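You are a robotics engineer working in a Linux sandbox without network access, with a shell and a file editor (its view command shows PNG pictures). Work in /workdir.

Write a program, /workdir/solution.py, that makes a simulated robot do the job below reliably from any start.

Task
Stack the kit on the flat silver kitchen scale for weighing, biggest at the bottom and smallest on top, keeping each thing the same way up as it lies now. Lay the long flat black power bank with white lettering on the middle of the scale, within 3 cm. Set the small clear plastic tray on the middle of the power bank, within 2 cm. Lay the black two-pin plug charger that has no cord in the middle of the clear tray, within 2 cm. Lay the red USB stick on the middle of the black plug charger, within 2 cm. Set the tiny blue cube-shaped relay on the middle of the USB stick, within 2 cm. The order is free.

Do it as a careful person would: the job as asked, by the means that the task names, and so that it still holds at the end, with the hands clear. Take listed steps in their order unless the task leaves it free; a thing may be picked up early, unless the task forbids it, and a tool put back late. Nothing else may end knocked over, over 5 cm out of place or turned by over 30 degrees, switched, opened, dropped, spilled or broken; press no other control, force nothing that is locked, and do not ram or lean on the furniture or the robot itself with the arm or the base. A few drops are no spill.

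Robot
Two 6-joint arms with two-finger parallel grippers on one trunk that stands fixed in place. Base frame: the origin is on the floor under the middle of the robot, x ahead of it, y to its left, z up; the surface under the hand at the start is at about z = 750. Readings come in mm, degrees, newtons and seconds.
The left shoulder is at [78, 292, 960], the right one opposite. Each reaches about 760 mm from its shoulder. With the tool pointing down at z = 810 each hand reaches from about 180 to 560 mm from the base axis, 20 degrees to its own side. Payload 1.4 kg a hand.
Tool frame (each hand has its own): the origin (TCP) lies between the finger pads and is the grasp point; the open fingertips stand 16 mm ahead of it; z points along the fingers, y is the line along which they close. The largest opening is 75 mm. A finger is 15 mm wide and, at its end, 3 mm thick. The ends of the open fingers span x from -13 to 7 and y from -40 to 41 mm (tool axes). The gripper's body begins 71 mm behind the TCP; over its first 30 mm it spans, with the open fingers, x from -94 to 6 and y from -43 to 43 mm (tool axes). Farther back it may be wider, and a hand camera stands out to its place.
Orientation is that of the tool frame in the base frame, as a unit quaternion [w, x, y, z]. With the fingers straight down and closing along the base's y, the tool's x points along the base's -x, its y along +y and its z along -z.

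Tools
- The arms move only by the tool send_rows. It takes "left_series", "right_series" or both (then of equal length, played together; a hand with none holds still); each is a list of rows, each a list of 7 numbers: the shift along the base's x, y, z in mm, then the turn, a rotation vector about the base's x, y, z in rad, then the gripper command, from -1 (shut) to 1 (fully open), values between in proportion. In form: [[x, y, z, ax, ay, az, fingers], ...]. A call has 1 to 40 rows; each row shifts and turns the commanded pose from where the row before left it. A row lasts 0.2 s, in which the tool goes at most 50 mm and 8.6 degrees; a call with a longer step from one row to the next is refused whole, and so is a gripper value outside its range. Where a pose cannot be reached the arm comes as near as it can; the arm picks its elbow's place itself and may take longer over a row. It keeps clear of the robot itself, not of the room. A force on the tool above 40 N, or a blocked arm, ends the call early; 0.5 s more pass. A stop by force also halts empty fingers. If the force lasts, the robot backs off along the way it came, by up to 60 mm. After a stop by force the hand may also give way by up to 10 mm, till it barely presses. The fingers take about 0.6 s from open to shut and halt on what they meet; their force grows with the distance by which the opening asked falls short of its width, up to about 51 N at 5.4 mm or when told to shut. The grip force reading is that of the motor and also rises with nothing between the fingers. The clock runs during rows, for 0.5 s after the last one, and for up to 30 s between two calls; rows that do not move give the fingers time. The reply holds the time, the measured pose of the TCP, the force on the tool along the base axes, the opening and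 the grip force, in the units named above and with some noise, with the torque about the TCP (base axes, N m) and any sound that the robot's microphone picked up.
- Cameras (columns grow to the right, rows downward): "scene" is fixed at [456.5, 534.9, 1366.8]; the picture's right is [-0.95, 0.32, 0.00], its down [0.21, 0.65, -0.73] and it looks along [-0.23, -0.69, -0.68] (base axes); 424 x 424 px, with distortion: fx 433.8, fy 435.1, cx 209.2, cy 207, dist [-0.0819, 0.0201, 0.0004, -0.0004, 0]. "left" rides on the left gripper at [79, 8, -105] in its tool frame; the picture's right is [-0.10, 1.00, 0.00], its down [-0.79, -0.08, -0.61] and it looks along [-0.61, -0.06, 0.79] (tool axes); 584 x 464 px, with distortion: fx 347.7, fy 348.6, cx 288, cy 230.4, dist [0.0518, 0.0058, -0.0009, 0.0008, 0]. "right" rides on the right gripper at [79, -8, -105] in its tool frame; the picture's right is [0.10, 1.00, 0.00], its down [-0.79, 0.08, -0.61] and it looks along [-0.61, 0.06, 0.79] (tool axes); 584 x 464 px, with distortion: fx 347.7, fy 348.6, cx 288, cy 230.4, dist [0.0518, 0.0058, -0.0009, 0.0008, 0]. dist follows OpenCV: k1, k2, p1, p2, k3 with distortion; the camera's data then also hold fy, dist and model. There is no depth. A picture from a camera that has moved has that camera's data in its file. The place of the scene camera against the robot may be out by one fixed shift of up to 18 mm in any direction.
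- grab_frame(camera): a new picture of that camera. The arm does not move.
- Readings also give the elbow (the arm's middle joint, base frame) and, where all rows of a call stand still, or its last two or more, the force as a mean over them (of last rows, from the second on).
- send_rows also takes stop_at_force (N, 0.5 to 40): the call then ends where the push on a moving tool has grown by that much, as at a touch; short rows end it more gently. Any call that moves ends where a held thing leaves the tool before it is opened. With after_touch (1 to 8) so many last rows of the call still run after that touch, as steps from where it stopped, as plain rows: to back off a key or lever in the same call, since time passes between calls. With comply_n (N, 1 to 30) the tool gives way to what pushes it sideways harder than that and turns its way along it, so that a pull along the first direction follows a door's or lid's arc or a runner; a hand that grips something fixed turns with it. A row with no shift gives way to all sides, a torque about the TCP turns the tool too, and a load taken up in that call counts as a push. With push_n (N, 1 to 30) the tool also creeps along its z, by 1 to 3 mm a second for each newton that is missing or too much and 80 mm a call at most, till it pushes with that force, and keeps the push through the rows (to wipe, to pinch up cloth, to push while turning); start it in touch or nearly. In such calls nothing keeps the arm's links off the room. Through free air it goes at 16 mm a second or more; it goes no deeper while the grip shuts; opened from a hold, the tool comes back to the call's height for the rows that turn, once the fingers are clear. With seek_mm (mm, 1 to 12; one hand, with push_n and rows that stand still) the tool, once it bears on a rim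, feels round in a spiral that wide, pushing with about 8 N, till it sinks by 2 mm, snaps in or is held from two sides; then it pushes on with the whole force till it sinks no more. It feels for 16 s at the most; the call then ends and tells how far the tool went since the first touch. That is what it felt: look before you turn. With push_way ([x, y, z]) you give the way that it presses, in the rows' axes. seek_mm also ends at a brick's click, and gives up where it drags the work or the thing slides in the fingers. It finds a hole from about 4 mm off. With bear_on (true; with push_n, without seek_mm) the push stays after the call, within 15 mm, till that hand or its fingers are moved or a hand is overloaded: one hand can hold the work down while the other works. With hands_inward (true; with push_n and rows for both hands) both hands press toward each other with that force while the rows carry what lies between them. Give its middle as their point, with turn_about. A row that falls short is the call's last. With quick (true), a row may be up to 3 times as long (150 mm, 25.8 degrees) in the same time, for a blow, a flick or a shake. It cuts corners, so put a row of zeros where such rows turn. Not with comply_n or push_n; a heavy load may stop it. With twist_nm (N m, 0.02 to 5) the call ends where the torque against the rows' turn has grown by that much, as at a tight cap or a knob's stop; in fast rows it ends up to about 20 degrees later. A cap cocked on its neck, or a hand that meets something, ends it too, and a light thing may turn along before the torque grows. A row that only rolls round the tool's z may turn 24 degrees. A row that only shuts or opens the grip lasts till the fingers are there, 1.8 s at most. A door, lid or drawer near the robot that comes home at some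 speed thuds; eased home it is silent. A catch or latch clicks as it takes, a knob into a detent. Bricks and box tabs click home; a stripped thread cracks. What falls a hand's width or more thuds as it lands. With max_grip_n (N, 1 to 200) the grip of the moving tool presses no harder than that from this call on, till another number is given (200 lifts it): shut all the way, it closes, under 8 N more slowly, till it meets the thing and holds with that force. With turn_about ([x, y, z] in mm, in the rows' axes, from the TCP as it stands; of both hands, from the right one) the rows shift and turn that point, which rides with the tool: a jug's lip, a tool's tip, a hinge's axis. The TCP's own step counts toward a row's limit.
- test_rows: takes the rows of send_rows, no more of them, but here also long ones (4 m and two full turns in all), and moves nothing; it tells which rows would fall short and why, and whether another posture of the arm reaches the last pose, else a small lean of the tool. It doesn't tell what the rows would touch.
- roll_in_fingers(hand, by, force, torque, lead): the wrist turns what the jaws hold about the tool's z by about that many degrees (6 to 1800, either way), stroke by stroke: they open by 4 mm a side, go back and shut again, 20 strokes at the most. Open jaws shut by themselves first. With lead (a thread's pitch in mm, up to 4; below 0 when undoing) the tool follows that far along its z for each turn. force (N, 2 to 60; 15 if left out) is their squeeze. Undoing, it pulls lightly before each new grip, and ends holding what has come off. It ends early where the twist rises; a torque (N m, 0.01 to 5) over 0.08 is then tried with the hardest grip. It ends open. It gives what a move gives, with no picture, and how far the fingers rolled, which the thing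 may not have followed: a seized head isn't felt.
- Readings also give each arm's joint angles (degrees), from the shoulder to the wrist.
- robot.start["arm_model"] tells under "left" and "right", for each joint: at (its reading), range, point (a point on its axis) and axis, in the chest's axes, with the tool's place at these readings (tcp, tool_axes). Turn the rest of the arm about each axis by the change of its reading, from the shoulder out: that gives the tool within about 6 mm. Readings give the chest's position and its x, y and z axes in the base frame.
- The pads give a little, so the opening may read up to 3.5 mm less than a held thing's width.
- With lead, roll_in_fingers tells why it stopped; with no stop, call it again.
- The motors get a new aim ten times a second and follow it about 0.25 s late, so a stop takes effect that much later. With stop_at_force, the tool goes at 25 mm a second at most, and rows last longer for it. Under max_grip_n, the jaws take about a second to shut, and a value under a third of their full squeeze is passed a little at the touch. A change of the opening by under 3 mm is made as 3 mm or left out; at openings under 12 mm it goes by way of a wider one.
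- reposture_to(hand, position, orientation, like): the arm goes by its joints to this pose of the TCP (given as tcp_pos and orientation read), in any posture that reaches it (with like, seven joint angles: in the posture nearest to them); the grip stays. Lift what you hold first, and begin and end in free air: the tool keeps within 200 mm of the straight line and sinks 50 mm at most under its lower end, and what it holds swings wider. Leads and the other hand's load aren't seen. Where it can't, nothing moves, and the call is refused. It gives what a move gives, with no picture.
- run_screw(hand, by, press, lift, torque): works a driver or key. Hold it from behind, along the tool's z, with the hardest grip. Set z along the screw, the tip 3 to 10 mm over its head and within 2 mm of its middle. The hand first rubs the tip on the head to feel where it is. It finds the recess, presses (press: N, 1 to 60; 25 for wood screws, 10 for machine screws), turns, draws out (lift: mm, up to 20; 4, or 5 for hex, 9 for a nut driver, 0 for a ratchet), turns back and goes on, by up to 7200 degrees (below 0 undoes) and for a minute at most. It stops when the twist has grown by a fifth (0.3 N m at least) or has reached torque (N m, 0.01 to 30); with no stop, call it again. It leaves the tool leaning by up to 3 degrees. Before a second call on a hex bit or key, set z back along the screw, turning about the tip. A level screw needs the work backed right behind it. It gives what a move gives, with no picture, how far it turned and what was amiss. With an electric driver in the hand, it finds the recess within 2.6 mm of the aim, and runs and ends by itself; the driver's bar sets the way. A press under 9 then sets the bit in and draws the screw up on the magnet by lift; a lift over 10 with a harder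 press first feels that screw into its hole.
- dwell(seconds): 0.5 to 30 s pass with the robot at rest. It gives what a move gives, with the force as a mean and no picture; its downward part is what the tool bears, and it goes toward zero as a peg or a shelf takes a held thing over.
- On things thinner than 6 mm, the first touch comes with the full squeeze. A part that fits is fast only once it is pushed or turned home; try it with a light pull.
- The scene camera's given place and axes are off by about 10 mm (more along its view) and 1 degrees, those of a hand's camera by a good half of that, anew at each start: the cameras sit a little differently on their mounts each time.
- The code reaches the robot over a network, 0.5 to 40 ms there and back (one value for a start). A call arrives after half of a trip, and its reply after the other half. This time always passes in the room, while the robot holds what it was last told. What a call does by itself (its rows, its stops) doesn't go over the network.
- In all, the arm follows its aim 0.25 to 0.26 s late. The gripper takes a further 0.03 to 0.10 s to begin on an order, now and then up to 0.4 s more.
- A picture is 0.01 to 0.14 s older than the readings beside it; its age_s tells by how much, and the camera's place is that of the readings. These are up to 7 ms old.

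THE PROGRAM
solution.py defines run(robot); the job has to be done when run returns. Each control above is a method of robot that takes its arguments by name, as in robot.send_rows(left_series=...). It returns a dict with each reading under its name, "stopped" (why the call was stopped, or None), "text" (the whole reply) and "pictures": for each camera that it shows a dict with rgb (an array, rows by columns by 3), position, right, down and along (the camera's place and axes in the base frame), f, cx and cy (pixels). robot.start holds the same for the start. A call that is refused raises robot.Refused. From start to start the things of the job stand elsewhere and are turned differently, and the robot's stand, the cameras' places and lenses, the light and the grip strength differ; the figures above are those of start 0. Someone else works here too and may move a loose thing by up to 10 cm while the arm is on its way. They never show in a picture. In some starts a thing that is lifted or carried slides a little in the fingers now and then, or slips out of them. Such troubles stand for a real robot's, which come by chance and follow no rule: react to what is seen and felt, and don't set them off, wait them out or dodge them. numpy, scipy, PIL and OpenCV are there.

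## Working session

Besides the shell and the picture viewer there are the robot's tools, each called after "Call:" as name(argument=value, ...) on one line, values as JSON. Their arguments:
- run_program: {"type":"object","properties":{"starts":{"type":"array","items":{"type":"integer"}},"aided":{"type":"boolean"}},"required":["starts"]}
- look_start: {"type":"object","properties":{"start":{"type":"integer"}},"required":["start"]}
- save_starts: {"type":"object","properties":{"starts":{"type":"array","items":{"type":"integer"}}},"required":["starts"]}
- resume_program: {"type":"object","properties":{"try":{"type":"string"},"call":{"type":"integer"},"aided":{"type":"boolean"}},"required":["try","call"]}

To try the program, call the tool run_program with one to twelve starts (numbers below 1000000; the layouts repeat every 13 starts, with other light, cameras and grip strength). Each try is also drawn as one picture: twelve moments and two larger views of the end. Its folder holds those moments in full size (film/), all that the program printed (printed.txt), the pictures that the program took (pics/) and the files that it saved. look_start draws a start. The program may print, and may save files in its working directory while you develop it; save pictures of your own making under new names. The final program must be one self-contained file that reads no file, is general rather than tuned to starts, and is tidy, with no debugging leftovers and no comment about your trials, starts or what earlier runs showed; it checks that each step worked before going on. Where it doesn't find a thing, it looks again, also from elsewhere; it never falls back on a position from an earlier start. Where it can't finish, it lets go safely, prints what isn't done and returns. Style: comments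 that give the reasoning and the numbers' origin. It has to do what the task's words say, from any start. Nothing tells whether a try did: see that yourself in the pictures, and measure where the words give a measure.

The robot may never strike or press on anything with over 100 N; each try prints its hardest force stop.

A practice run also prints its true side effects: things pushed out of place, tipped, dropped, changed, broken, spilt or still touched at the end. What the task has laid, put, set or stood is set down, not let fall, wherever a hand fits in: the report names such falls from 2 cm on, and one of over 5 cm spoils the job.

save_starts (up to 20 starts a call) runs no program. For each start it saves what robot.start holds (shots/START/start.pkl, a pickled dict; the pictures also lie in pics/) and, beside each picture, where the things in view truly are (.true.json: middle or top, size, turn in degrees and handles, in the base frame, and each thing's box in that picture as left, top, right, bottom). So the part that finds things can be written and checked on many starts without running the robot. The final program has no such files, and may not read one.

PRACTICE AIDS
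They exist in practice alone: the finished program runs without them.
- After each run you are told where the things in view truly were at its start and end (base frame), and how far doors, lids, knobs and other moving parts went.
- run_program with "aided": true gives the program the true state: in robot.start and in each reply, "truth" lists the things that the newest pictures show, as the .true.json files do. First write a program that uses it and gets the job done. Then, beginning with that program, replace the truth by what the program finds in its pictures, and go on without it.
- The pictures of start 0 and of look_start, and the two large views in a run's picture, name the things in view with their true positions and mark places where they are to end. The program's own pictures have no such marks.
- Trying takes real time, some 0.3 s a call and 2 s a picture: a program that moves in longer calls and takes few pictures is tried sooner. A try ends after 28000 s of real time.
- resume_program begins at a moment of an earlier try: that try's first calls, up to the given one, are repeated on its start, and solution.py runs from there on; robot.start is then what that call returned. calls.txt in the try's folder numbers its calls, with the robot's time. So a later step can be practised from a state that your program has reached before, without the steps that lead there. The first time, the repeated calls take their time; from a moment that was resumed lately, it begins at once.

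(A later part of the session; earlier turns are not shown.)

```bash
cd /workdir; cat src/45_find.py src/50_arm.py
```

```text
# ---------------------------------------------------------------- searching the pictures
# A guess is a row (x, y, yaw). Points on the desk are complex numbers x + iy here, so that a
# product turns them.

WORK_AREA = ((250, -620), (750, 560))


def spots_of(guesses, points):
    """Points given in a thing's plane, for each guess."""
    turn = np.exp(1j * np.radians(guesses[:, 2:]))
    return (guesses[:, :1] + 1j * guesses[:, 1:2] + turn * np.asarray(points)).astype(np.complex64)


def pixels_of(view, camera, spots, height):
    points = np.stack([spots.real, spots.imag, DESK + height + 0 * spots.real], -1).astype(np.float32)
    return view.pixels(apply(inverse(camera).astype(np.float32), points))


def best_guesses(score, guesses, steps, keep=150):
    """Beam search: three times halve the steps round the best guesses. score(guesses, step) rates them."""
    around = np.mgrid[-1:2, -1:2, -1:2].reshape(3, -1).T
    for level in range(4):
        if level:
            steps = steps / 2
            guesses = (guesses[:, None] + around * steps).reshape(-1, 3)
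        scores = np.concatenate([score(guesses[i:i + 20000], steps[0]) for i in range(0, len(guesses), 20000)])
        order = np.argsort(-scores)[:20000]
        order = order[np.sort(np.unique(np.round(guesses[order] / steps / 2), axis=0, return_index=True)[1])[:keep]]
        guesses = guesses[order]
    return guesses, scores[order]


def body_scores(view, camera, thing, floor, guesses, step=0.0):
    """How much (0 to 1) the picture looks like the thing's body at each guess; nan if it isn't in view.
    floor is the height over the desk of what it lies on."""
    half, count = thing.high[:2], 2 if step > 3.9 else 5
    sides = np.repeat([1, 1j, -1, -1j], count)
    rim = sides * (1 + 1j * np.tile(np.linspace(-1, 1, 2 * count + 1)[1::2] * 0.85, 4))
    rim = rim.real * half[0] + 1j * rim.imag * half[1]
    pixel = np.linalg.norm(camera[:3, 3] - (*guesses[0, :2], DESK)) / view.picture["f"]
    gap = max(0.8 * step, np.clip(2.3 * pixel, 2.5, half[1] * 0.6))
    inner, outer = spots_of(guesses, rim - gap * sides), spots_of(guesses, rim + 1.5 * gap * sides)
    # The outline runs along the foot of the sides that face the camera and along the top of the others.
    facing = ((complex(*camera[:2, 3]) - inner) * np.conj(outer - inner)).real > 0
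    height = floor + np.where(facing, thing.low[2] + 0.4 * thing.shape[-1], thing.high[2] - 0.4 * thing.shape[-1])
    inner, outer = pixels_of(view, camera, inner, height), pixels_of(view, camera, outer, height)
    core = pixels_of(view, camera, spots_of(guesses, 0.55 * rim), floor + (thing.low[2] + thing.high[2]) / 2)
    seen = view.shows(inner) & view.shows(outer)
    change = sample(view.tones, inner) - sample(view.tones, outer)
    if floor:
        # Beside it is glossy steel or black plastic, so any change of colour may be its edge.
        ends = np.tanh(np.linalg.norm(change * (1, 3, 3), axis=-1) / (0.12 if thing.clear else 0.4))
        scores = ends * (0.5 if thing.clear else view.likeness(thing, inner, None, 1.7) * view.likeness(thing, core, None, 1.7))
    else:
        way = np.divide(thing.tone, np.square(thing.tone_spread))
        ends = np.clip(change @ way / (0.7 * way @ thing.tone), 0, 1)
        scores = (view.likeness(thing, inner, outer) * (0.4 + 0.6 * view.likeness(thing, core, outer, 1.5))
                  * (0.3 + 0.7 * sample(view.wood, outer)))
    # The colour has to end on all four sides; that tells the USB stick from a red handle, for one.
    weakest = np.where(seen, ends, 0.5).reshape(-1, 4, count).mean(2).min(1)
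    return np.where(seen.mean(1) > 0.55, np.where(seen, scores, 0.15).mean(1) * (0.5 + 0.5 * weakest), np.nan)


def outside_by(spots, T, size):
    """How far the spots lie outside the footprint of a box at the pose T."""
    own = (spots - complex(*T[:2, 3])) * np.exp(-1j * math.radians(yaw_of(T)))
    return np.hypot(np.maximum(np.abs(own.real) - size[0] / 2, 0), np.maximum(np.abs(own.imag) - size[1] / 2, 0))


def covered(world, spots, support, but, margin):
    """Which spots of a support lie under a known thing, or within the margin of one."""
    taken = np.zeros(spots.shape, bool)
    for thing in world.known:
        if thing.parent is support and thing is not but:
            taken |= outside_by(spots, *world.bounds(thing)) <= margin
    return taken


def search(world, thing, support, views, area=WORK_AREA):
    """The thing's likeliest pose on the support by all these pictures: its mean score in them, the pose,
    and the picture that shows it best."""
    length, width, _ = thing.size
    step = np.clip(width / 5, 4, 12 if support is None else 5)
    turns = math.ceil(math.pi * length / 2.6 / step)       # so that the ends move little more than a step
    places = np.mgrid[area[0][0]:area[1][0]:step, area[0][1]:area[1][1]:step].reshape(2, -1).T
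    places = places[~covered(world, places @ (1, 1j), support, thing, width / 4)]
    floor = 0.0
    if support:
        floor = world.frame(support)[2, 3] + support.deck - DESK
        places = places[outside_by(places @ (1, 1j), *world.bounds(support)) < 4]
    cameras, found = [world.camera(view) for view in views], []
    for view, camera in zip(views, cameras) if len(places) else ():
        pixels = pixels_of(view, camera, places @ (1, 1j), floor + (thing.low[2] + thing.high[2]) / 2)
        seen = view.shows(pixels)
        if seen.any():
            # Only the places whose colour is most like the thing's are worth trying at every yaw.
            likely = places[seen][np.argsort(-view.likeness(thing, pixels[seen], None, 5))[:3000]]
            guesses = np.c_[np.repeat(likely, turns, 0), np.tile(np.arange(turns) * 180 / turns, len(likely))]
            found.append(best_guesses(lambda g, s: np.nan_to_num(body_scores(view, camera, thing, floor, g, s)),
                                      guesses, np.array([step, step, 180 / turns]))[0])
    if not found:
        return 0.0, None, None
    guesses = np.concatenate(found)
    scores = np.array([body_scores(view, camera, thing, floor, guesses) for view, camera in zip(views, cameras)])
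    best = np.nansum(scores - 0.12, axis=0).argmax()
    (x, y, yaw), scores = guesses[best], scores[:, best]
    nearness = np.nan_to_num(scores / [math.dist(c[:2, 3], (x, y)) + c[2, 3] - DESK for c in cameras])
    return (np.nansum(scores) / max(1, np.isfinite(scores).sum()), level_pose(x, y, DESK + floor, yaw),
            views[nearness.argmax()])


def find_tall_box(world, views):
    """The pose of the clear box. It shows only as a thin dark line with wood on both sides, where its
    floor meets the inside of its walls."""
    grid = np.mgrid[250:700, 150:700]
    spots = grid[0] + 1j * grid[1]
    lines = np.zeros((2, *spots.shape), np.float32)     # those that cross x, and those that cross y
    for view in views:
        pixels = pixels_of(view, world.camera(view), spots, 3.0)
        light, wood = sample(view.tones[..., 0], pixels), np.minimum(2 * sample(view.wood * view.open, pixels), 1)
        for axis in (0, 1):
            smooth = cv2.GaussianBlur(light, (0, 0), sigmaX=(4, 0.5)[axis], sigmaY=(0.5, 4)[axis])
            dark = np.maximum(np.minimum(np.roll(smooth, 5, axis), np.roll(smooth, -5, axis)) - smooth, 0)
            lines[axis] += cv2.GaussianBlur(np.tanh(dark / 0.1) * np.roll(wood, 12, axis) * np.roll(wood, -12, axis), (0, 0), 2)
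    x, y = TALL_BOX[0] / 2 - 4, TALL_BOX[1] / 2 - 6

    def score(guesses, _):
        ends = ((-x - (y - 8) * 1j, -x - 20j), (8 - x - y * 1j, x - 8 - y * 1j))
        at = [spots_of(guesses, np.linspace(*end, 20)) - spots[0, 0] for end in ends]
        front, side = (sample(line, np.stack([a.imag, a.real], -1)).mean(1) for line, a in zip(lines, at))
        return side * (front + 0.5 * side) * (1 - 0.01 * guesses[:, 2] ** 2)

    guesses, _ = best_guesses(score, np.mgrid[330:570:3., 335:635:3, -6:7:2].reshape(3, -1).T, np.array([3, 3, 2.0]))
    return level_pose(*guesses[0, :2], DESK, guesses[0, 2])


def cluttered_spots(world, views):
    """The spots that are not bare desk, by the pictures' vote; what lies under the kit counts as bare."""
    grid = np.mgrid[230:680:5, -330:380:5]
    spots = (grid[0] + 1j * grid[1]).ravel()
    points = np.c_[spots.real, spots.imag, np.full(len(spots), DESK)]
    votes, voters = np.zeros(len(spots)), np.zeros(len(spots))
    for view in views:
        back = inverse(world.camera(view))
        pixels = view.pixels(apply(back, points))
        seen = view.shows(pixels)
        for thing in world.known:
            seen &= ~behind(apply(back, points), back @ world.frame(thing), thing)
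        votes += seen * (sample(view.wood, pixels) > 0.55)
        voters += seen
    taken = (votes <= 0.6 * voters) & ~covered(world, spots, None, world.things[0], 8)
    # Single spots are glints or the shadows of the kit.
    taken = cv2.morphologyEx(taken.reshape(grid[0].shape).astype(np.uint8), cv2.MORPH_OPEN, np.ones((3, 3)))
    return spots[taken.ravel() > 0]


# ---------------------------------------------------------------- moving an arm

FULL_OPEN = 75.0
# How far friction leaves each joint behind its command, degrees (measured).
FRICTION = np.array([0.18, 0.66, 0.34, 0.22, 0.30, 0.27])
# In a pose's error, one degree weighs as much as 0.8 mm.
ERROR_WEIGHTS = np.array([0.8, 0.8, 0.8, 1, 1, 1])


class Arm:
    """Drives one arm by its read joint angles and makes up for the friction in them."""

    def __init__(self, robot, hand):
        self.robot, self.hand = robot, hand
        self.reply = robot.start
        self.opening = FULL_OPEN
        self.command = read_pose(self.reply, hand)
        self.droop = np.zeros(6)    # what each joint needs on top of its friction, learnt on the way

    @property
    def joints(self):
        return joints_for(self.hand, read_pose(self.reply, self.hand))

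    @property
    def width(self):
        return self.reply[self.hand + "_grip_width"]

    def _send(self, commands, still, **options):
        """Send joint commands as rows, then some rows at rest."""
        grip, rows, reached = 2 * self.opening / FULL_OPEN - 1, [], [self.command]
        for joints in commands:
            step = difference(reached[-1], link_poses(self.hand, joints)[-1])
            parts = 1 + int(max(np.linalg.norm(step[:3]) / 8, np.linalg.norm(step[3:]) / 48))     # a row's limits
            # The robot keeps a tenth of a mm of each shift; rounding here keeps that from adding up.
            step = np.r_[(step[:3] / parts).round(2), (step[3:] / parts).round(1)]
            for _ in range(parts):
                reached.append(nudged(reached[-1], step))
                rows.append([*step[3:], *np.radians(step[:3]), grip])
        rows = np.array(rows + [[0] * 6 + [grip]] * still, float).tolist()
        for first in range(0, len(rows), 40):
            try:
                self.reply = self.robot.send_rows(**{self.hand + "_series": rows[first:first + 40]}, **options)
            except self.robot.Refused as refusal:
                raise Trouble(f"the {self.hand} arm refused a move: {refusal}") from refusal
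            self.command = reached[min(first + 40, len(reached) - 1)]
            why = self.reply["stopped"] or ("out of reach" in self.reply["text"] and "out of reach")
            if why:
                self.command = read_pose(self.reply, self.hand)
                raise Trouble(f"the {self.hand} arm stopped: {why}")

    def _lead_through(self, wanted, boldness=1.0):
        """Command each joint ahead of where it is wanted, by its friction on the side to which it goes."""
        commands, way = [], np.zeros(6)
        for before, joints in zip(wanted, wanted[1:]):
            way = np.clip(way + (joints - before) / 0.15, -1, 1)
            commands.append(joints + self.droop + boldness * FRICTION * way)
        self._send(commands, 1)
        # The limit keeps a blocked arm from pressing with more than some 10 N.
        self.droop = np.clip(self.droop + 0.5 * boldness * (wanted[-1] - self.joints), -1, 1)

    def follow(self, path, speed):
        """Go through these joint angles, easing in and out, at no more than speed mm a row."""
        path = np.array([self.joints, *path])
        poses = [link_poses(self.hand, q)[-1] for q in path]
        # Near a straight elbow the wrist truly swings out, unseen by the readings, if this measure of
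        # the stretch changes by more than 2 a row (measured with the hand's camera).
        stretches = np.abs(np.diff(1000 / np.maximum(path[:, 2] - 13.8, 10)))
        # One degree of turn counts as 5 mm, so that 35 mm a row stay under the 8.6 degrees allowed.
        legs = [max(np.linalg.norm((B - A)[:3, 3]), 5 * np.linalg.norm(turn_between(A, B)), stretch * speed / 1.3, 1e-3)
                for A, B, stretch in zip(poses, poses[1:], stretches)]
        along = np.r_[0, np.cumsum(legs)]
        count = max(2, math.ceil(along[-1] / speed) + 2)
        pace = np.minimum(np.minimum(np.arange(count) + 1, count - np.arange(count)) / 3, 1)
        stations = np.r_[0, np.cumsum(pace)] / pace.sum() * along[-1]
        wanted = np.array([np.interp(stations, along, path[:, j]) for j in range(6)]).T
        self._lead_through(wanted)
        # Friction alone leaves it within 10 mm and 1 degree.
        miss = difference(read_pose(self.reply, self.hand), poses[-1])
        if np.linalg.norm(miss[3:]) > 25 or np.linalg.norm(miss[:3]) > 4:
            self.droop = np.zeros(6)
            self._lead_through(wanted[:-9:-1])
            raise Trouble(f"the {self.hand} arm met something on its way")

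    def settle(self, goal, tolerance, tries=8):
        """Inch the joints toward the goal till the tool is within the tolerance. Returns the error that is left."""
        wanted = link_poses(self.hand, goal)[-1]
        slopes = np.array([difference(wanted, link_poses(self.hand, goal + step)[-1]) * ERROR_WEIGHTS
                           for step in np.eye(6)]).T
        boldness, before = 1.0, np.zeros(6)
        for left in range(tries, -1, -1):
            miss = difference(read_pose(self.reply, self.hand), wanted) * ERROR_WEIGHTS
            if np.linalg.norm(miss) < tolerance or not left:
                return np.linalg.norm(miss)
            # An overshoot shows that the friction is less than thought.
            boldness *= 0.6 if miss @ before < -0.3 * before @ before else min(1.15, 1 / boldness)
            before = miss
            # Damping leaves out the joint moves that cancel each other; each one adds its own scatter.
            step = slopes.T @ np.linalg.solve(slopes @ slopes.T + np.eye(6), miss)
            self._lead_through(np.linspace(self.joints, self.joints + 0.8 * step, 3), boldness)

    def set_opening(self, opening, force=200):
        self.opening = float(np.clip(opening, 0, FULL_OPEN))
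        self._send([], 3, max_grip_n=force)
```

```bash
cd /workdir; cat src/60_plan.py
```

```text
# ---------------------------------------------------------------- choosing grips and ways

LOOK_HEIGHT = 75.0    # over a grip; from there the hand's camera sees the whole thing and its neighbours


@dataclass(eq=False)
class Grip:
    pose: np.ndarray    # of the tool in the thing's frame
    axis: int           # the thing's axis along which the fingers close
    opening: float      # on the way down
    lean: float
    cost: float


@functools.lru_cache
def grips(thing):
    """Ways to take a thing, the best first. A tilt keeps the pads flat on its sides, a lean doesn't.
    A long, light thing can also be taken off its middle."""
    found = []
    for yaw, tilt, lean, off in itertools.product(
            thing.grip_yaws, range(-24, 43, 6), (0, 5, -5, 12, -12, 18, -18, 24, -24, 30, -30), (0, *thing.off_middle)):
        axis = 0 if yaw % 180 else 1
        opening, turn = min(thing.size[axis] + 14, FULL_OPEN), hand_turn(yaw, tilt, lean)
        tips = apply(turn, [(x, y * (opening / 2 + 2), 16) for x in (7.5, -5) for y in (1, -1)])[:, 2]
        pad, spheres = apply(turn, (1, 0, 10)), hand_spheres(round(opening))
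        T = shifted(turn, (off - pad[0], -pad[1], thing.tip_height - tips.min()))
        bulk = spheres[spheres[:, 2] < -30]
        if (abs(lean) <= thing.most_lean and np.ptp(tips) + thing.tip_height < thing.size[2] + 4 + 3 * (lean != 0)
                and (apply(T, bulk[:, :3])[:, 2] - bulk[:, 3]).min() > 5):
            found.append(Grip(T, axis, opening, lean, abs(tilt - 2) ** 2 / 25 + 2.5 * abs(lean) + 1.2 * abs(off)
                              + 3 * (thing.size[axis] > min(thing.size[:2]))))
    return sorted(found, key=lambda grip: grip.cost)


@functools.lru_cache
def hand_spheres(opening):
    """The gripper as spheres (x, y, z, radius) in tool axes, from the robot's description and pictures."""
    def chain(corners, radius=0):
        return [(*p, radius) for a, b in zip(corners, corners[1:])
                for p in np.linspace(a, b, int(math.dist(a, b) / max(6, radius)) + 2)]

    spheres = chain([(-44, 0, -90), (-44, 0, -200)], 32) + [(84, 0, -110, 32)]      # motor, camera
    for z in (-52, -90):
        spheres += chain([(10, 45, z), (-100, 45, z), (-100, -45, z), (10, -45, z), (10, 45, z)])
    edges = [(10.3, 22.5, -54), (9.6, 6.7, -14), (8.4, 2.6, 15), (7.5, 0, 16), (-5, 0, 16), (-5, 2.6, 15),
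             (-60, 15, -35), (-100, 23, -52), (-60, 0, -50), (-5, 0, 16)]
    for side in (1, -1):
        spheres += chain((np.array(edges) + (0, opening / 2, 0)) * (1, side, 1))
    return np.array(spheres)


def lift_needed(spheres, boxes, beside, above):
    """By how much the spheres have to rise to pass over each box that they come this close beside."""
    spots, lowest, need = spheres[:, :2] @ (1, 1j), spheres[:, 2] - spheres[:, 3], 0.0
    for T, size in boxes:
        near = outside_by(spots, T, size) <= spheres[:, 3] + beside
        if near.any():
            need = max(need, T[2, 3] + size[2] + above - lowest[near].min())
    return need


@dataclass
class Move:
    thing: Thing
    hand: str
    grip: Grip
    target: np.ndarray
    support: Thing      # None for the desk
    cost: float


class Planner:
    def __init__(self, world):
        self.world = world
        self.tall_box = None
        self.clutter = None     # spots that are not bare desk
        self.failed = collections.Counter()     # how often a hand has come up empty with a grip

    def boxes(self, but=(), brush=0):
        """What is in the way, as poses and sizes. Low things may be brushed by so many mm."""
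        found = [self.world.bounds(thing) for thing in self.world.known if thing not in but and thing.parent not in HANDS]
        found = [(T, np.subtract(size, (2 * brush, 2 * brush, 0))) for T, size in found]
        # The tall box is found to about 3 mm.
        return found + ([] if self.tall_box is None else [(self.tall_box, np.add(TALL_BOX, (6, 6, 0)))])

    def spheres(self, hand, T, opening):
        """The hand and the wrist at the tool pose T, in the room."""
        own = hand_spheres(round(opening))
        pitch_joint, lean_joint = link_poses(hand, joints_for(hand, T))[3:5]
        wrist = [(*pitch_joint[:3, 3], 50)] + [(*apply(lean_joint, (x, 0, 0)), 32) for x in (-35, -60, -85)]
        return np.vstack([np.c_[apply(T, own[:, :3]), own[:, 3]], wrist])

    def has_room(self, hand, T):
        """Whether the hand can be wide open at this tool pose."""
        return lift_needed(self.spheres(hand, T, FULL_OPEN), self.boxes(), 22, 14) <= 0

    def effort(self, hand, T, opening, boxes):
        """How awkward it is to come down to this tool pose; infinite where the arm can't or would bump."""
        cost, poses = 0.0, (backed_off(T, LOOK_HEIGHT), T)
        for joints in (self.world.joints_to_read(hand, T) for T in poses):
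            room = np.minimum(joints - JOINT_LOW, JOINT_HIGH - joints)
            if room.min() < 0:
                return math.inf
            # A stretched arm is hard to set to the millimetre.
            cost += 0.3 * np.maximum(0, 12 - room).sum() + 0.3 * max(0, 55 - joints[2])
        spheres = np.vstack([self.spheres(hand, T, opening) for T in poses])
        for margin, penalty in ((3, math.inf), (6, 40), (10, 16), (16, 4)):
            if lift_needed(spheres, boxes, margin, 0.3 * margin) > 0:
                return cost + penalty
        return cost

    def takes(self, hand, thing, source, boxes):
        """The best grips with which this hand can take the thing from the source, each with its cost."""
        found = []
        for grip in grips(thing):
            if found and grip.cost > found[0][0] + 40:
                break
            cost = grip.cost + 10 * self.failed[hand, grip] + self.effort(hand, source @ grip.pose, grip.opening, boxes)
            if cost < math.inf:
                found = sorted(found + [(cost, grip)], key=lambda take: take[0])
        return found

    def best_move(self, hand, thing, takes, targets, support, limit=math.inf):
        """The cheapest move under the limit, with one of these takes and to one of these targets, or None."""
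        best, boxes = None, self.boxes([thing, *([support, *rests_on(support)] if support else [])])
        for (taking, grip), target in itertools.product(takes, targets):
            # An awkward grip may tip the thing a little, which matters on the stack but not on the desk.
            cost = taking + (0.5 * grip.cost + 1.25 * abs(grip.lean) if support else 0)
            if cost < limit:
                cost += self.effort(hand, target @ grip.pose, grip.opening, boxes)
            if cost < limit:
                limit, best = cost, Move(thing, hand, grip, target, support, cost)
        return best

    def seats(self, thing, support):
        """The poses in which the thing lies on the middle of its support, lengthwise. With pins or a
        plug, the middle is taken between that of the body and that of the whole, where it also balances."""
        deck = self.world.frame(support) @ support.along(1 / 3) @ pose((0, 0, support.deck))
        crosswise = support is self.world.things[0] or thing is self.world.things[-1]
        return [deck @ pose(turn=(0, 0, yaw)) @ thing.along(-1 / 3) for yaw in range(0, 360, 90 if crosswise else 180)]

    def free_places(self, thing, near=(400, 0)):
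        """Poses on the bare desk with room for the fingers round the thing, the nearest to a point first.
        Both arms reach best near (400, 0)."""
        length, width = thing.size[0] + 2 * thing.prong_length, thing.size[1]
        grid = np.mgrid[230:680:5, -330:380:5]
        spots = (grid[0] + 1j * grid[1]).ravel()
        taken = np.concatenate([self.clutter, *[spots[outside_by(spots, *box) <= 0] for box in self.boxes([thing])]])
        places = [level_pose(x, y, DESK, yaw) for x in range(330, 600, 20) for y in range(-240, 260, 20)
                  for yaw in (0, 45, 90, 135)]
        places.sort(key=lambda T: math.dist(T[:2, 3], near))
        return (T for T in places if outside_by(taken, T, (length, width)).min() > 28)

    def toward_seat(self, thing, support, brush=0):
        """The best move to the seat, or to a place from which the thing can go there; None if there is none."""
        source, seats = self.world.frame(thing), self.seats(thing, support)
        start, elsewhere = self.boxes([thing, *rests_on(thing)], brush), self.boxes([thing])
        takes = {hand: self.takes(hand, thing, source, start) for hand in HANDS}
        best, limit = None, math.inf
        for hand in HANDS:
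            best = self.best_move(hand, thing, takes[hand], seats, support, limit) or best
            limit = best.cost if best else limit
        # Setting it down on the way is worth as much as a tilt of 25 degrees.
        least = 20 + min([cost for hand in HANDS for cost, _ in takes[hand]], default=math.inf)
        for place in itertools.islice(self.free_places(thing), 24):
            for first, second in itertools.product(HANDS, HANDS[::-1]):
                if limit > least + 3 and takes[first]:
                    again = [(grip.cost + self.effort(second, place @ grip.pose, grip.opening, elsewhere), grip)
                             for grip in grips(thing) if grip.cost < min(limit - least, 13)]
                    onward = self.best_move(second, thing, again, seats, support, limit - least)
                    move = onward and self.best_move(first, thing, takes[first], [place, place @ pose(turn=(0, 0, 180))],
                                                     None, limit - 20 - onward.cost)
                    if move:
                        best, limit = move, move.cost + onward.cost + 20
        return best

    def aside(self, thing):
        """A move that takes the thing to a free place on the desk, or None."""
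        source, start = self.world.frame(thing), self.boxes([thing, *rests_on(thing)])
        takes = {hand: self.takes(hand, thing, source, start) for hand in HANDS}
        places = (T for T in self.free_places(thing) if math.dist(T[:2, 3], source[:2, 3]) > 60)
        for place, hand in itertools.product(itertools.islice(places, 24), HANDS):
            move = takes[hand] and self.best_move(hand, thing, takes[hand], [place, place @ pose(turn=(0, 0, 180))],
                                                  None, takes[hand][0][0] + 20)
            if move and move.cost < min(take[0][0] for take in takes.values() if take) + 20:
                return move
        return None

    def next_move(self, thing, support):
        """What brings the thing nearer to its seat, if anything does: first clearing the seat, then making
        room for the fingers."""
        world = self.world
        on_seat = [other for other in world.known if other is not thing and support in rests_on(other)]
        move = self.aside(max(on_seat, key=lambda other: len(rests_on(other)))) if on_seat else self.toward_seat(thing, support)
        if not move and not on_seat:
            for other in world.known[1:]:
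                if other is not thing and other.parent is None and any(
                        self.takes(hand, thing, world.frame(thing), self.boxes([thing, other])) for hand in HANDS):
                    move = move or self.aside(other)
            move = move or self.toward_seat(thing, support, brush=3) or self.toward_seat(thing, support, brush=6)
        return move

    def place_for_load(self, hand, thing):
        """The nearest pose on the bare desk in which the hand can set down what it holds."""
        held, boxes = inverse(self.world.frame(thing)) @ self.world.tool(hand), self.boxes()
        for place in self.free_places(thing, self.world.frame(thing)[:2, 3]):
            for target in (place, place @ pose(turn=(0, 0, 180))):
                if self.effort(hand, target @ held, self.world.arms[hand].width + 11, boxes) < 20:
                    return target
        raise Trouble(f"there is no free place for the {thing.name}")

    def viewpoints(self, spot, height):
        """Hands and tool poses, that high over the desk, whose cameras see the spot from several sides."""
        for hand in sorted(HANDS, key=lambda hand: math.dist(ARM_FOOT[hand][:2], spot)):
            outward = math.degrees(math.atan2(*np.subtract(spot, ARM_FOOT[hand][:2])[::-1]))
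            for yaw in (0, 60, -60):
                for tilt in (0, 12, 24, -12):
                    # What lies 20 degrees ahead of the fingers' direction is clear of them in the picture.
                    ahead = (height + 105) * math.tan(math.radians(20 + tilt)) - 79 - 1.8 * tilt
                    T = shifted(hand_turn(outward + yaw, tilt), apply(level_pose(*spot, DESK + height, outward + yaw), (-ahead, 0, 0)))
                    if within_range(self.world.joints_to_read(hand, T), 0) and math.hypot(*T[:2, 3]) > 260 and self.has_room(hand, T):
                        yield hand, T
                        break

    def leg(self, hand, start, goal):
        """Tool poses along a direct way to the goal that rises over whatever stands in between, or None.
        A load is carried low, so that it doesn't fall far if it slips."""
        world, boxes = self.world, self.boxes()
        load = [apply(inverse(world.tool(hand)) @ world.frame(thing), thing.body[::5]) for thing in world.known if thing.parent == hand]
        ends = np.array([joints_for(hand, start), joints_for(hand, goal)])
        length = math.dist(start[:2, 3], goal[:2, 3])
        parts = np.linspace(0, 1, 3 + int(length / 20 + np.abs(ends[1] - ends[0]).max() / 10))
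        ways = []
        # The hand turns in the stretch from first to last. It goes straight, or in the joints' own arc.
        for first, last, straight in ((0, 1, True), (0, 0.5, True), (0.5, 1, True), (0.3, 0.7, True), (0, 1, False)):
            poses, lifts = [], []
            for part in parts:
                T = link_poses(hand, ends[0] + (ends[1] - ends[0]) * np.clip((part - first) / (last - first), 0, 1))[-1]
                if straight:
                    T[:3, 3] = start[:3, 3] + part * (goal - start)[:3, 3]
                if load:
                    T[2, 3] = max(start[2, 3] - 0.7 * part * length, goal[2, 3] - 0.7 * (1 - part) * length)
                spheres = np.vstack([self.spheres(hand, T, world.arms[hand].width),
                                     *[np.c_[apply(T, points), np.full(len(points), 3)] for points in load]])
                beside = min(22, 2 + 0.4 * length * min(part, 1 - part))
                lifts.append(max(lift_needed(spheres, boxes, beside, 14),
                                 DESK + (24 if load else 65) - (spheres[:, 2] - spheres[:, 3]).min()))
                poses.append(T)
            heights = np.array([T[2, 3] for T in poses]) + lifts
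            # Rise a step early and come down a step late, on slopes of 2 in 1 at the most.
            apart = np.maximum(np.abs(parts[:, None] - parts) - parts[1], 0) * length
            heights = np.maximum(heights, (np.where(np.array(lifts) > 0, heights, 0) - 2 * apart).max(1))
            poses = [raised(T, z - T[2, 3]) for T, z in zip(poses, heights)]
            poses += [raised(poses[-1], part * (goal[2, 3] + lifts[-1] - heights[-1])) for part in (0.25, 0.5, 0.75, 1)]
            if lifts[-1] < 25 and all(within_range(world.joints_to_read(hand, T), 3) for T in poses):
                ways.append((heights.mean() + 5 * (first + 1 - last) + 8 * (not straight), poses))
        return min(ways, key=lambda way: way[0])[1] if ways else None

    def route(self, hand, goal):
        """Joint angles along a free way to the goal: direct, or by a point nearer the robot or higher up."""
        start = self.world.tool(hand)
        poses = self.leg(hand, start, goal)
        for rise, back, side, end in itertools.product((0, 70, 140), (70, 140, 0), (0, 90), (goal, start)):
            via = shifted(end, (-back, -math.copysign(side, end[1, 3]), rise))
            if poses is None and within_range(self.world.joints_to_read(hand, via), 0) and self.has_room(hand, via):
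                first = self.leg(hand, start, via)
                second = first and self.leg(hand, first[-1], goal)
                poses = second and first + second
        if poses is None:
            raise Trouble(f"the {hand} arm has no free way")
        return [self.world.joints_to_read(hand, T) for T in poses]
```

```bash
cd /workdir; cat src/70_job.py; cat dev/logwrap.py
```

```text
# ---------------------------------------------------------------- the job

# Hand poses as (x, y, z, yaw, tilt). Parked, the arms leave the scene camera's view free. The tour
# passes over the tall box and turns the wrists both ways, which shows their errors.
PARK = {"left": (210, 360, 1030, 0, 10), "right": (210, -400, 1030, 0, 10)}
TOUR = {"left": [(340, 190, 1005, -15, 0), (380, 190, 1005, -70, 10), (370, 130, 1005, 55, 10), (305, 360, 1005, 15, 0)],
        "right": [(350, -130, 990, 20, 5), (390, -150, 990, 80, 10), (370, -100, 990, -55, 10), (320, -330, 990, 0, 0)]}
FOUND = 0.22    # a search's score from which its find is tried; true finds score 0.25 to 0.9
STRAY = 130     # how far a thing may be from where it was: someone may move it by 10 cm


def hand_pose(x, y, z, yaw, tilt):
    return shifted(hand_turn(yaw, tilt), (x, y, z))


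def tilt_of(T):
    return math.degrees(math.acos(min(1.0, T[2, 2])))


class Job:
    def __init__(self, robot):
        self.robot = robot
        self.arms = {hand: Arm(robot, hand) for hand in HANDS}
        self.world = World(robot.start, self.arms)
        self.planner = Planner(self.world)
        self.things = self.world.things
        self.working = None    # the hand that isn't parked
        self.grip = None       # with which it took, or is about to take, a thing
        self.surveyed = False
        self.in_doubt = None   # the top of the stack, while something that is brought there may hit it
        for hand in HANDS:
            self.world.view(hand, robot.start["pictures"][hand])

    # -- looking

    def picture(self, camera):
        return self.world.view(camera, self.robot.grab_frame(camera=camera)["pictures"][camera])

    def find(self, thing, views, near=None, supports=(None,)):
        """Search the pictures for the thing, everywhere or near a spot. Returns whether it was found."""
        area = WORK_AREA if near is None else (near - STRAY, near + STRAY)
        finds = [(*search(self.world, thing, support, views, area), support) for support in supports]
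        return any(score > FOUND and self.world.adopt(thing, support, T, view)
                   for score, T, view, support in sorted(finds, key=lambda find: -find[0]))

    def look(self, view, just_set=None):
        """Learn from a picture and follow up what has moved. Returns the things that are where they are
        thought to be. What carries another thing is half hidden and is judged by the one on top; only a
        thing that has just been set down may have tipped."""
        world, seen = self.world, set()
        for thing, (shown, matched) in world.fit(view).items():
            if matched < MATCH and shown > 0.45 and thing.parent not in HANDS:
                if thing.parent is None and self.find(thing, [view], world.frame(thing)[:2, 3]):
                    matched = 1
                elif not world.is_loaded(thing) and world.allow_for_move(
                        view, thing, (3, 3, 6, 5, 5, 2) if thing is just_set else (0, 0, 6, 5, 5, 0)):
                    matched = world.fit(view, [thing]).get(thing, (0, 0))[1]
            if matched >= MATCH:
                seen.add(thing)
        return seen

    def peer(self, spot, height=190):
        """Pictures of a spot from up to three sides, one at a time, each with the things seen in it."""
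        for hand, T in itertools.islice(self.planner.viewpoints(spot, height), 3):
            self.travel(hand, T)
            view = self.picture(hand)
            yield view, self.look(view)

    def tour(self):
        """Pictures of the whole desk: one of the scene camera and four of each hand."""
        self.park()
        views = [self.picture("scene")]
        for thing in self.things:
            if thing.anchor is None and thing.last is None:
                self.find(thing, views)
        for hand in HANDS:
            for station in TOUR[hand]:
                self.sweep(hand, station)
                views.append(self.picture(hand))
                self.world.fit(views[-1])
            self.sweep(hand, PARK[hand])
        return views

    def survey(self):
        """Find the things and the obstacles, and with them the errors of the cameras and the arms."""
        world = self.world
        self.park()
        for hand in HANDS:
            x, y, z = world.tool(hand)[:3, 3]
            if z < 1000:
                self.sweep(hand, (x, y, 1005, 0, 15))
            self.sweep(hand, PARK[hand])
        views = self.tour()
        for thing in [thing for thing in self.things if thing.parent is None]:
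            score, T, view = search(world, thing, None, views)
            if score > FOUND and (thing.anchor is None or thing.size[0] < 1.25 * thing.size[1]
                                  or math.dist(T[:2, 3], world.frame(thing)[:2, 3]) > 10):
                world.adopt(thing, None, T, view)
        self.planner.tall_box = find_tall_box(world, views[:5])
        self.planner.clutter = cluttered_spots(world, views)
        self.surveyed = True

    def seek(self, thing):
        """Look for a lost thing: round the place where it was, then all over the desk, then closely
        at the spot that is most like it. One that has been carried may have dropped onto the stack."""
        scale = self.things[0]
        supports = [None] + [other for other in self.world.known if thing.last is not None and thing.last[2, 3] > DESK + 8
                             and scale in (other, *rests_on(other))]

        def found_near(spot, height):
            views = []
            for view, _ in self.peer(spot, height):
                views.append(view)
                # One picture can't tell the levels of the stack apart.
                if self.find(thing, views, spot, supports if len(views) > 1 else [None]):
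                    return True
            return False

        if thing.last is not None and found_near(thing.last[:2, 3], 190):
            return
        views = self.tour()
        if not self.find(thing, views, None, supports):
            _, T, _ = search(self.world, thing, None, views)
            if T is None or not found_near(T[:2, 3], 130):
                raise Trouble(f"the {thing.name} is nowhere to be seen")

    # -- moving

    def sweep(self, hand, station):
        """Go by the joints to a pose high over the desk."""
        arm = self.arms[hand]
        arm.follow(np.linspace(arm.joints, joints_for(hand, hand_pose(*station)), 10)[1:], 32)

    def travel(self, hand, goal, speed=30):
        if self.working not in (None, hand):
            self.park()
        self.working = hand
        self.arms[hand].follow(self.planner.route(hand, goal), speed)

    def park(self):
        if self.working:
            self.travel(self.working, hand_pose(*PARK[self.working]))
            if self.arms[self.working].opening < FULL_OPEN:
                self.arms[self.working].set_opening(FULL_OPEN)
            self.working = None

    def glide(self, hand, goal, tolerance=None):
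        """A short, slow and straight move, ending within the tolerance if one is given."""
        start = self.world.tool(hand)
        path = [self.world.joints_to_read(hand, nudged(start, difference(start, goal) * part))
                for part in np.linspace(0, 1, 5)[1:]]
        self.arms[hand].follow(path, 9)
        if tolerance:
            self.arms[hand].settle(path[-1], tolerance)

    def withdraw(self, hand):
        """Draw the empty hand out from between the things, and open it for a free view."""
        self.glide(hand, backed_off(self.world.tool(hand), LOOK_HEIGHT))
        self.grip = None
        if self.planner.has_room(hand, self.world.tool(hand)):
            self.arms[hand].set_opening(FULL_OPEN)

    # -- taking and setting down

    def pick(self, hand, thing, grip):
        """Take the thing, looking at it once more at each stage of the way down."""
        world, arm, planned = self.world, self.arms[hand], self.world.bounds(thing)[0]

        def aim(height):
            return backed_off(world.frame(thing) @ grip.pose, height)

        def check_place():
            if thing not in self.look(self.picture(hand)):
                world.lose(thing)
                raise Trouble(f"the {thing.name} is not where it was")
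            if np.abs(difference(planned, world.bounds(thing)[0])).max() > 11:
                raise Trouble(f"the {thing.name} lies otherwise than was planned for")

        if not self.planner.has_room(hand, aim(LOOK_HEIGHT)):
            arm.set_opening(min(arm.opening, grip.opening))
        self.travel(hand, aim(LOOK_HEIGHT))
        check_place()
        self.grip = grip
        arm.set_opening(grip.opening)
        for height, tolerance in ((thing.size[2] - thing.tip_height + 8, 1.1), (2, 1.3)):
            self.glide(hand, aim(height), tolerance)
            check_place()
        arm.settle(world.joints_to_read(hand, aim(0)), 0.9)
        arm.set_opening(0, thing.force)
        # The pads give by up to 3.5 mm; leaning fingers stand farther apart.
        if not -4.5 < arm.width - thing.size[grip.axis] < 4 + 0.3 * abs(grip.lean):
            world.lose(thing)
            self.planner.failed[hand, grip] += 1
            raise Trouble(f"the fingers have not got the {thing.name}")
        # The pads centre the thing and square it up; only along them does it stay where it was.
        held, found = inverse(grip.pose), inverse(world.tool(hand)) @ world.frame(thing)
        held[[0, 2], 3] = found[[0, 2], 3]
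        spread = np.array([0, 0, 0.5, 1, 1, 1])
        spread[[grip.axis, 1 - grip.axis, 3 + grip.axis]] = 2, 0.5 + 0.5 * abs(grip.lean), 0.4 + 0.1 * abs(grip.lean)
        world.put(thing, hand, world.tool(hand) @ held, spread)
        self.glide(hand, raised(world.tool(hand), 24))
        self.check_hold(hand, thing)

    def holds(self, hand, thing):
        return self.arms[hand].width > thing.size[self.grip.axis] - 5.5

    def check_hold(self, hand, thing):
        """See how the thing sits in the fingers now: it can slide along the pads and turn between them."""
        view = self.picture(hand)
        if not self.holds(hand, thing):
            raise Trouble(f"the {thing.name} has slipped out")
        slide = np.array([0, 0, 0.7, 0, 0, 4])
        slide[[self.grip.axis, 1 - self.grip.axis, 3 + self.grip.axis, 4 - self.grip.axis]] = 5, 1.5, 0.2, 3
        self.world.loosen(thing, slide / 12)
        self.world.allow_for_move(view, thing, slide)
        return self.look(view)

    def place(self, hand, thing, target, support):
        """Set the held thing down at the target, steering by its outline and that of the support."""
        world, arm = self.world, self.arms[hand]
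        on_support = inverse(world.frame(support)) @ target

        def seat():
            T = world.frame(support) @ on_support
            return level_pose(*T[:3, 3], yaw_of(T))

        def aim(height):
            return raised(seat(), height) @ inverse(world.frame(thing)) @ world.tool(hand)

        rim = support.size[2] - support.deck if support else 0
        self.travel(hand, aim(rim + 22), 22)
        seen = self.check_hold(hand, thing)
        stack = [support, *rests_on(support)] if support else []
        if stack and not seen.intersection(stack):
            world.lose(stack[-1])
            raise Trouble(f"the {stack[-1].name} is not where it was")
        if np.abs(difference(target, seat())).max() > 25:
            raise Trouble(f"the {support.name} lies otherwise than was planned for")
        # If it stays a little high try after try, it is resting and has been misjudged in the fingers.
        for gap in (2.5, 5, 7):
            for height, tolerance in ((rim + 8, 1.2), (3, 1.2)):
                self.glide(hand, aim(height), tolerance)
                self.check_hold(hand, thing)
            # The aim lies a little past the touch, so that the thing is set down and not let fall.
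            arm.settle(world.joints_to_read(hand, aim(-0.7)), 0.9, tries=4)
            if world.frame(thing)[2, 3] < seat()[2, 3] + gap:
                break
        else:
            raise Trouble(f"the {thing.name} does not go down onto its place")
        released = world.frame(thing)
        arm.set_opening(min(arm.width + 11, FULL_OPEN))
        world.put(thing, support, level_pose(*released[:2, 3], seat()[2, 3], yaw_of(released)), (0.2, 0.2, 2, 1.5, 1.5, 0.3))
        self.withdraw(hand)
        if thing not in self.look(self.picture(hand), just_set=thing):
            world.lose(thing)
            raise Trouble(f"the {thing.name} is not where it was set down")

    def recover(self):
        """After a trouble, free the working hand: what it still holds is set down on the desk."""
        hand = self.working
        if self.grip is None:
            return
        for thing in self.world.known:
            if thing.parent == hand and self.holds(hand, thing):
                return self.place(hand, thing, self.planner.place_for_load(hand, thing), None)
            if thing.parent == hand:
                self.world.lose(thing)
        self.arms[hand].set_opening(self.grip.opening)
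        self.withdraw(hand)

    # -- the order of the work

    def seated(self, thing, support):
        """Whether the thing lies level on the middle of its support. One that carries nothing yet is
        held to a closer limit, since it is easily set right."""
        if thing.parent is not support:
            return False
        offset = math.dist(*((self.world.frame(t) @ t.along(1 / 3))[:2, 3] for t in (thing, support)))
        if self.world.is_loaded(thing):
            return offset < 0.7 * thing.tolerance
        return offset < 0.45 * thing.tolerance and tilt_of(self.world.frame(thing)) < 9

    def undone(self):
        return [(thing, support) for support, thing in zip(self.things, self.things[1:])
                if not self.seated(thing, support)]

    def step(self):
        """The next piece of work on the lowest thing that isn't seated."""
        thing, support = self.undone()[0]
        for needed in (support, thing):
            if needed.anchor is None:
                self.seek(needed)
                return
        if self.in_doubt in self.world.known:
            top, self.in_doubt = self.in_doubt, None
            if not any(top in seen for _, seen in self.peer(self.world.frame(top)[:2, 3])):
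                self.world.lose(top)
            return
        move = self.planner.next_move(thing, support)
        if move is None:
            self.surveyed = False
            raise Trouble(f"no move brings the {thing.name} nearer to its place")
        self.pick(move.hand, move.thing, move.grip)
        self.in_doubt = move.support
        self.place(move.hand, move.thing, move.target, move.support)
        self.in_doubt = None

    def let_go(self):
        """Lower what is still held onto whatever lies below it, and clear the hands."""
        world, hand = self.world, self.working
        for thing in world.known:
            if thing.parent in HANDS:
                T = world.frame(thing)
                load = apply(raised(T, DESK - T[2, 3]), thing.body)
                drop = T[2, 3] - DESK - lift_needed(np.c_[load, np.zeros(len(load))], self.planner.boxes(), 0, 0)
                with contextlib.suppress(Trouble):
                    self.glide(hand, raised(world.tool(hand), -drop))
                world.lose(thing)
        for action in (self.recover, self.park):
            with contextlib.suppress(Trouble):
                action()

    def run(self):
        troubles = collections.Counter()
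        # Five things, each passed on once, take ten steps; the rest is for troubles.
        for _ in range(50):
            try:
                self.recover()
                if not self.surveyed:
                    self.survey()
                if not self.undone():
                    break
                self.step()
            except Trouble as trouble:
                print("Trouble:", trouble)
                troubles[str(trouble)] += 1
                if troubles[str(trouble)] > 5:
                    break
        self.let_go()
        for thing, support in self.undone():
            print(f"Not done: the {thing.name} does not lie on the middle of the {support.name}.")


def run(robot):
    Job(robot).run()


# ---- development only
import pickle as _pickle, time as _time, traceback as _tb, copy as _copy
_run = run; _NOTES = []; _TRUTH = {}
_TN = {'kitchen scale': ('kitchen scale', 90), 'power bank': ('power bank', 90), 'clear tray': ('small clear tray', 0), 'plug charger': ('plug charger', 0), 'USB stick': ('usb stick', 0), 'relay': ('relay', 0)}
class _Log:
    def __init__(s, r):
        s._r = r; s.start = r.start; s.Refused = r.Refused; s.log = [('start', {}, r.start)]
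    def __getattr__(s, n):
        def f(**k):
            o = getattr(s._r, n)(**k)
            c = dict(o)
            for t in o.get('truth') or []: _TRUTH[t['name']] = {**t, 'call': len(s.log)}
            if 'truth' in c: c['truth'] = [t for t in c['truth'] if 'size' in t]
            if n == 'grab_frame':
                c['pictures'] = {a: {**p, 'rgb': cv2.imencode('.png', p['rgb'])[1]} for a, p in o['pictures'].items()}
            s.log.append((n, k, c)); return o
        return f
def _note(kind, **k): _NOTES.append(dict(kind=kind, call=len(_LOG.log) - 1, **k))
def _wrap(cls, name, after):
    old = getattr(cls, name)
    def new(self, *a, **k):
        n0 = len(_LOG.log)
        try: r = old(self, *a, **k)
        except Trouble as e: _note('trouble', where=name, text=str(e)); raise
        after(self, r, len(_LOG.log) - n0, *a, **k); return r
    setattr(cls, name, new)
def _snap(W):
    return dict(state=W.state.copy(), cov=W.cov.astype(np.float32), things=[(t.parent.name if isinstance(t.parent, Thing) else t.parent, t.anchor, t.prong_votes) for t in W.things],
                frames={t.name: W.frame(t) for t in W.known}, tools={h: W.tool(h) for h in HANDS})
_fit0 = World.fit
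def _fit(W, view, things=None):
    before = _snap(W); r = _fit0(W, view, things)
    _note('fit', cam=view.camera, report={t.name: v for t, v in r.items()}, before=before, after=_snap(W), camera=W.camera(view), truth={n: _TRUTH.get(v[0]) for n, v in _TN.items()}); return r
World.fit = _fit
_wrap(Arm, 'settle', lambda s, r, n, goal, tol, **k: _note('settle', hand=s.hand, left=r, n=n, tol=tol, miss=difference(link_poses(s.hand, goal)[-1], link_poses(s.hand, s.joints)[-1]), force=s.reply[s.hand + '_force']))
_wrap(Arm, 'set_opening', lambda s, r, n, *a, **k: _note('open', hand=s.hand, asked=a[0], width=s.width, force=s.reply[s.hand + '_finger_force']))
_wrap(World, 'adopt', lambda s, r, n, thing, sup, T, view: _note('adopt', thing=thing.name, ok=r, at=T[:2, 3], on=sup and sup.name))
_wrap(World, 'allow_for_move', lambda s, r, n, view, thing, spread: r and _note('moved', thing=thing.name))
def _planned(s, r, n, *a):
    if r is None: return
    R = r.grip.pose
    _note('plan', thing=r.thing.name, hand=r.hand, tilt=round(math.degrees(math.atan2(-R[2, 0], -R[2, 2]))), lean=r.grip.lean, target=r.target, on=r.support and r.support.name, box=s.tall_box)
_wrap(Planner, 'next_move', _planned)
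for _n in ('pick', 'place', 'seek'): _wrap(Job, _n, lambda s, r, n, *a, _n=_n: _note(_n, result=r))
def run(robot):
    global _LOG
    _LOG = L = _Log(robot); t = _time.process_time()
    try: _run(L)
    except Exception: print(_tb.format_exc()[-600:])
    finally:
        _note('end', cpu=_time.process_time() - t)
        _NOTES[-1]['frames'] = _NOTES and [n for n in _NOTES if n['kind'] == 'fit'][-1]['after']['frames']
        _pickle.dump(L.log, open('log.pkl', 'wb'))
        _pickle.dump(_NOTES, open('notes.pkl', 'wb'))
```

```bash
cd /workdir; ls; ls dev; cat dev/sc.py dev/sct.py dev/surv.py; cat dev/R.py; cat dev/rep.py
```

```text
build.sh
dev
pics
runs
shots
solution.py
src
start0
view
R.py
arm.py
base_probe.py
boxcache.pkl
boxcache.py
boxdata.py
boxm.py
boxn.py
boxt.py
boxview.py
cal.pkl
cal2.pkl
camerr.py
common.py
det.pkl
efit.py
finger.pkl
h.py
kin.py
logwrap.py
montage.py
overview.py
plansim.py
pool1.pkl
pool2.pkl
pool3.pkl
pool4.pkl
pool5.pkl
probe_settle.py
refind.py
refit.py
rep.py
replay.py
sc.py
scpool.py
sct.py
sctune.py
shape_p.pkl
shapes_dev.py
sheet.py
slips.py
sm.py
sub.py
surv.py
survcache.pkl
survcache.py
survey_probe.py
t1.py
t10.py
t2.py
t3.py
t4.py
t5.py
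t6.py
t7.py
t8.py
t9.py
tl.py
topstat.py
truecam15.pkl
truecam17.pkl
truecam19.pkl
truecam20.pkl
truecam21.pkl
truecam22.pkl
truecam23.pkl
truecam24.pkl
truecam25.pkl
truecam26.pkl
truecam29.pkl
truecam31.pkl
exec(open('/workdir/dev/h.py').read())
SC=pickle.load(open('/workdir/dev/survcache.pkl','rb')); TH=make_things()
def views_of(run):
    V=[]
    for d in SC[run]:
        v=View(d['name'],{**d['pic'],'rgb':cv2.imdecode(d['pic']['rgb'],1)},None); v.open=cv2.imdecode(d['open'],0); v.cam=d['cam']; v.P=d['P']
        v.learn_wood(apply(inverse(v.cam),np.mgrid[390:570:6,-560:400:6,DESK:DESK+1].reshape(3,-1).T)); V.append(v)
    return V
class FW:
    known=[]
    def camera(s,v): return v.cam
exec(open('/workdir/dev/sc.py').read())
import copy
class FW2:
    def __init__(s,P): s.known=[copy.copy(t) for t in TH]; s.P=dict(zip(s.known,P))
    def camera(s,v): return v.cam
    def bounds(s,t): return s.P[t],(t.size[0]+2*t.prong_length+10,t.size[1]+10,0)
if __name__=='__main__':
    which=eval(sys.argv[1]); res={i:dict(t=[],f=[],t1=[],f1=[],ts=[],fs=[]) for i in which}
    for run in list(SC)[::int(sys.argv[2]) if len(sys.argv)>2 else 1]:
        V=views_of(run); W=FW2(V[-1].P)
        for i in which:
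            t=TH[i]; r=res[i]; sc=np.array([body_scores(v,v.cam,t,0.,np.array([[*v.P[i][:2,3],yaw_of(v.P[i])]]))[0] for v in V])
            r['t'].append(np.nanmean(sc)); r['t1']+=list(sc[1:][np.isfinite(sc[1:])]); r['ts']+=list(sc[:1][np.isfinite(sc[:1])])
            s,F,_=search(W,t,None,V); r['f'].append(s); r['fs'].append(search(W,t,None,V[:1])[0]); r['f1']+=[search(W,t,None,[V[k]])[0] for k in(1,5)]
    for i,r in res.items(): print(TH[i].name[:2],'multi true',np.percentile(r['t'],[0,10,50]),'false',np.percentile(r['f'],[50,90,100]),'| hand true',np.percentile(r['t1'],[2,10,50]),'false',np.percentile(r['f1'],[50,90,100]),'| scene true',np.percentile(r['ts'],[0,10,50]),'false',np.percentile(r['fs'],[50,90,100]))
"""Survey pictures of logged tries with cameras calibrated from the true places of the things."""
exec(open('/workdir/dev/R.py').read())
def survey_frames(run):
    R=Rep(run); first=[n for n in R.N if n['kind']=='plan'][0]['call']; calls=[c for c in sorted(R.F) if 0<c<=first]
    T={}
    for _,_,o in R.L[:first+1]:
        for t in o.get('truth') or []: T[t['name']]=t
    return R,calls,T
def play(R,c):
    o=[o for k,_,o in R.L[:c] if k in('send_rows','start')][-1]
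    for a in R.arms.values(): a.reply=o
    return R.W.view(R.F[c]['cam'],R.F[c]['p'])
def true_survey(run):
    R,calls,T=survey_frames(run); W=R.W
    for h in HANDS: W.view(h,R.L[0][2]['pictures'][h])
    for t in W.things: W.put(t,None,tpose(T,t),(.05,.05,.5,.5,.5,.05))
    V=[]
    for c in calls: V.append(play(R,c)); W.fit(V[-1])
    return R,W,V,T
ALL=[os.path.basename(os.path.dirname(p)) for p in sorted(glob.glob('/workdir/runs/01[4-9]*/notes.pkl')+glob.glob('/workdir/runs/0[2-9]*/notes.pkl'))]
if __name__=='__main__':
  for run in sys.argv[1].split(','):
    R,W,V,T=true_survey(run); P={t:W.frame(t) for t in W.things}; print(run)
    for t in W.things: W.lose(t)
    for t in W.things[1:]:
        g=np.array([[*P[t][:2,3],yaw_of(P[t])]]); line=' %s true '%t.name[:2]+' '.join('%3.0f'%(100*body_scores(v,W.camera(v),t,0.,g)[0]) for v in V)
        for vs in (V[:1],V):
            s,F,_=search(W,t,None,vs); e=math.dist(F[:2,3],P[t][:2,3]); line+=' | %.2f e%d'%(s,e)
            if e>15: g=np.array([[*F[:2,3],yaw_of(F)]]); line+=' ['+' '.join('%.0f'%(100*body_scores(v,W.camera(v),t,0.,g)[0]) for v in V)+']'
        print(line.replace('nan','  -'))
exec(open('/workdir/dev/refit.py').read().rsplit("if __name__=='__main__':",1)[0])
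exec(open('/workdir/dev/h.py').read())
def load(run):
    d=glob.glob(f'/workdir/runs/{run}')[-1]; return d,pickle.load(open(d+'/notes.pkl','rb'))
def report(run,first=0,last=10**9):
    d,N=load(run); line=''
    for n in N:
        if not first<=n['call']<=last: continue
        k=n['kind']
        if k=='plan': print(line); line='%d PLAN %s %s t%d l%d ->%s(%d,%d) '%(n['call'],n['thing'][:2],n['hand'][0],n['tilt'],n['lean'],(n['on'] or '')[:2],*n['target'][:2,3])
        elif k=='fit': line+='[%d '%n['call']+' '.join('%s%d/%d'%(t[:2],min(9,b*10),min(9,a*10)) for t,(a,b) in n['report'].items() if a>.25 and (b<.7 or line[line.find('PLAN')+5:][:2]==t[:2]))+'] '
        elif k=='settle': line+='s%d:%.1f '%(n['n'],n['left'])
        elif k=='open': line+='w%.1f '%n['width']
        elif k=='adopt': line+='adopt-%s%s '%(n['thing'][:2],'' if n['ok'] else '-NO')
        elif k=='trouble': line+='TROUBLE(%d %s) '%(n['call'],n['text'])
        elif k=='moved': line+='MOVED-%s '%n['thing'][:2]
        elif k=='pick': line+='|| '
        elif k=='end': line+='END %d cpu%d'%(n['call'],n['cpu'])
    print(line)
def pics(run,calls,cols=3,w=584,crop=None,over=True):
    d,N=load(run); L,F=logframes(d+'/log.pkl'); F={f['i']:f for f in F}; ims=[]; things={t.name:t for t in make_things()}
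    for c in calls:
        f=F[c]; v=View(f['cam'],f['p'],None); rgb=f['p']['rgb']; im=(255*np.clip(rgb/np.percentile(rgb,99),0,1)**.7).astype(np.uint8); x0,y0,x1,y1=crop or (0,0,*rgb.shape[1::-1]); s=w/(x1-x0)
        im=cv2.resize(im[y0:y1,x0:x1],None,fx=s,fy=s,interpolation=cv2.INTER_CUBIC)
        for n in [n for n in N if n['kind']=='fit' and n['call']==c][-1:] if over else []:
            for t,P in n['after']['frames'].items():
                B=apply(inverse(n['camera'])@P,things[t].body)
                if B[:,2].min()>20:
                    for u in v.outline(B,40)[1]:
                        if abs(u).max()<2000: cv2.circle(im,(int((u[0]+.5-x0)*s),int((u[1]+.5-y0)*s)),1,(0,255,0) if n['report'].get(t,(0,0))[1]>=.5 else (255,0,255),-1)
        cv2.putText(im,str(c),(4,16),0,.55,(255,255,0),1); ims.append(im)
    sheet(ims,cols,'/workdir/view/s.png',w,max(i.shape[0] for i in ims))
if __name__=='__main__':
    a=sys.argv[1:]
    if a[0]=='p': pics(a[1],eval(a[2]),**eval('dict(%s)'%(a[3] if len(a)>3 else '')))
    else:
        for r in a[0].split(','): print('==',r,end=''); report(r,*map(int,a[1:]))
```

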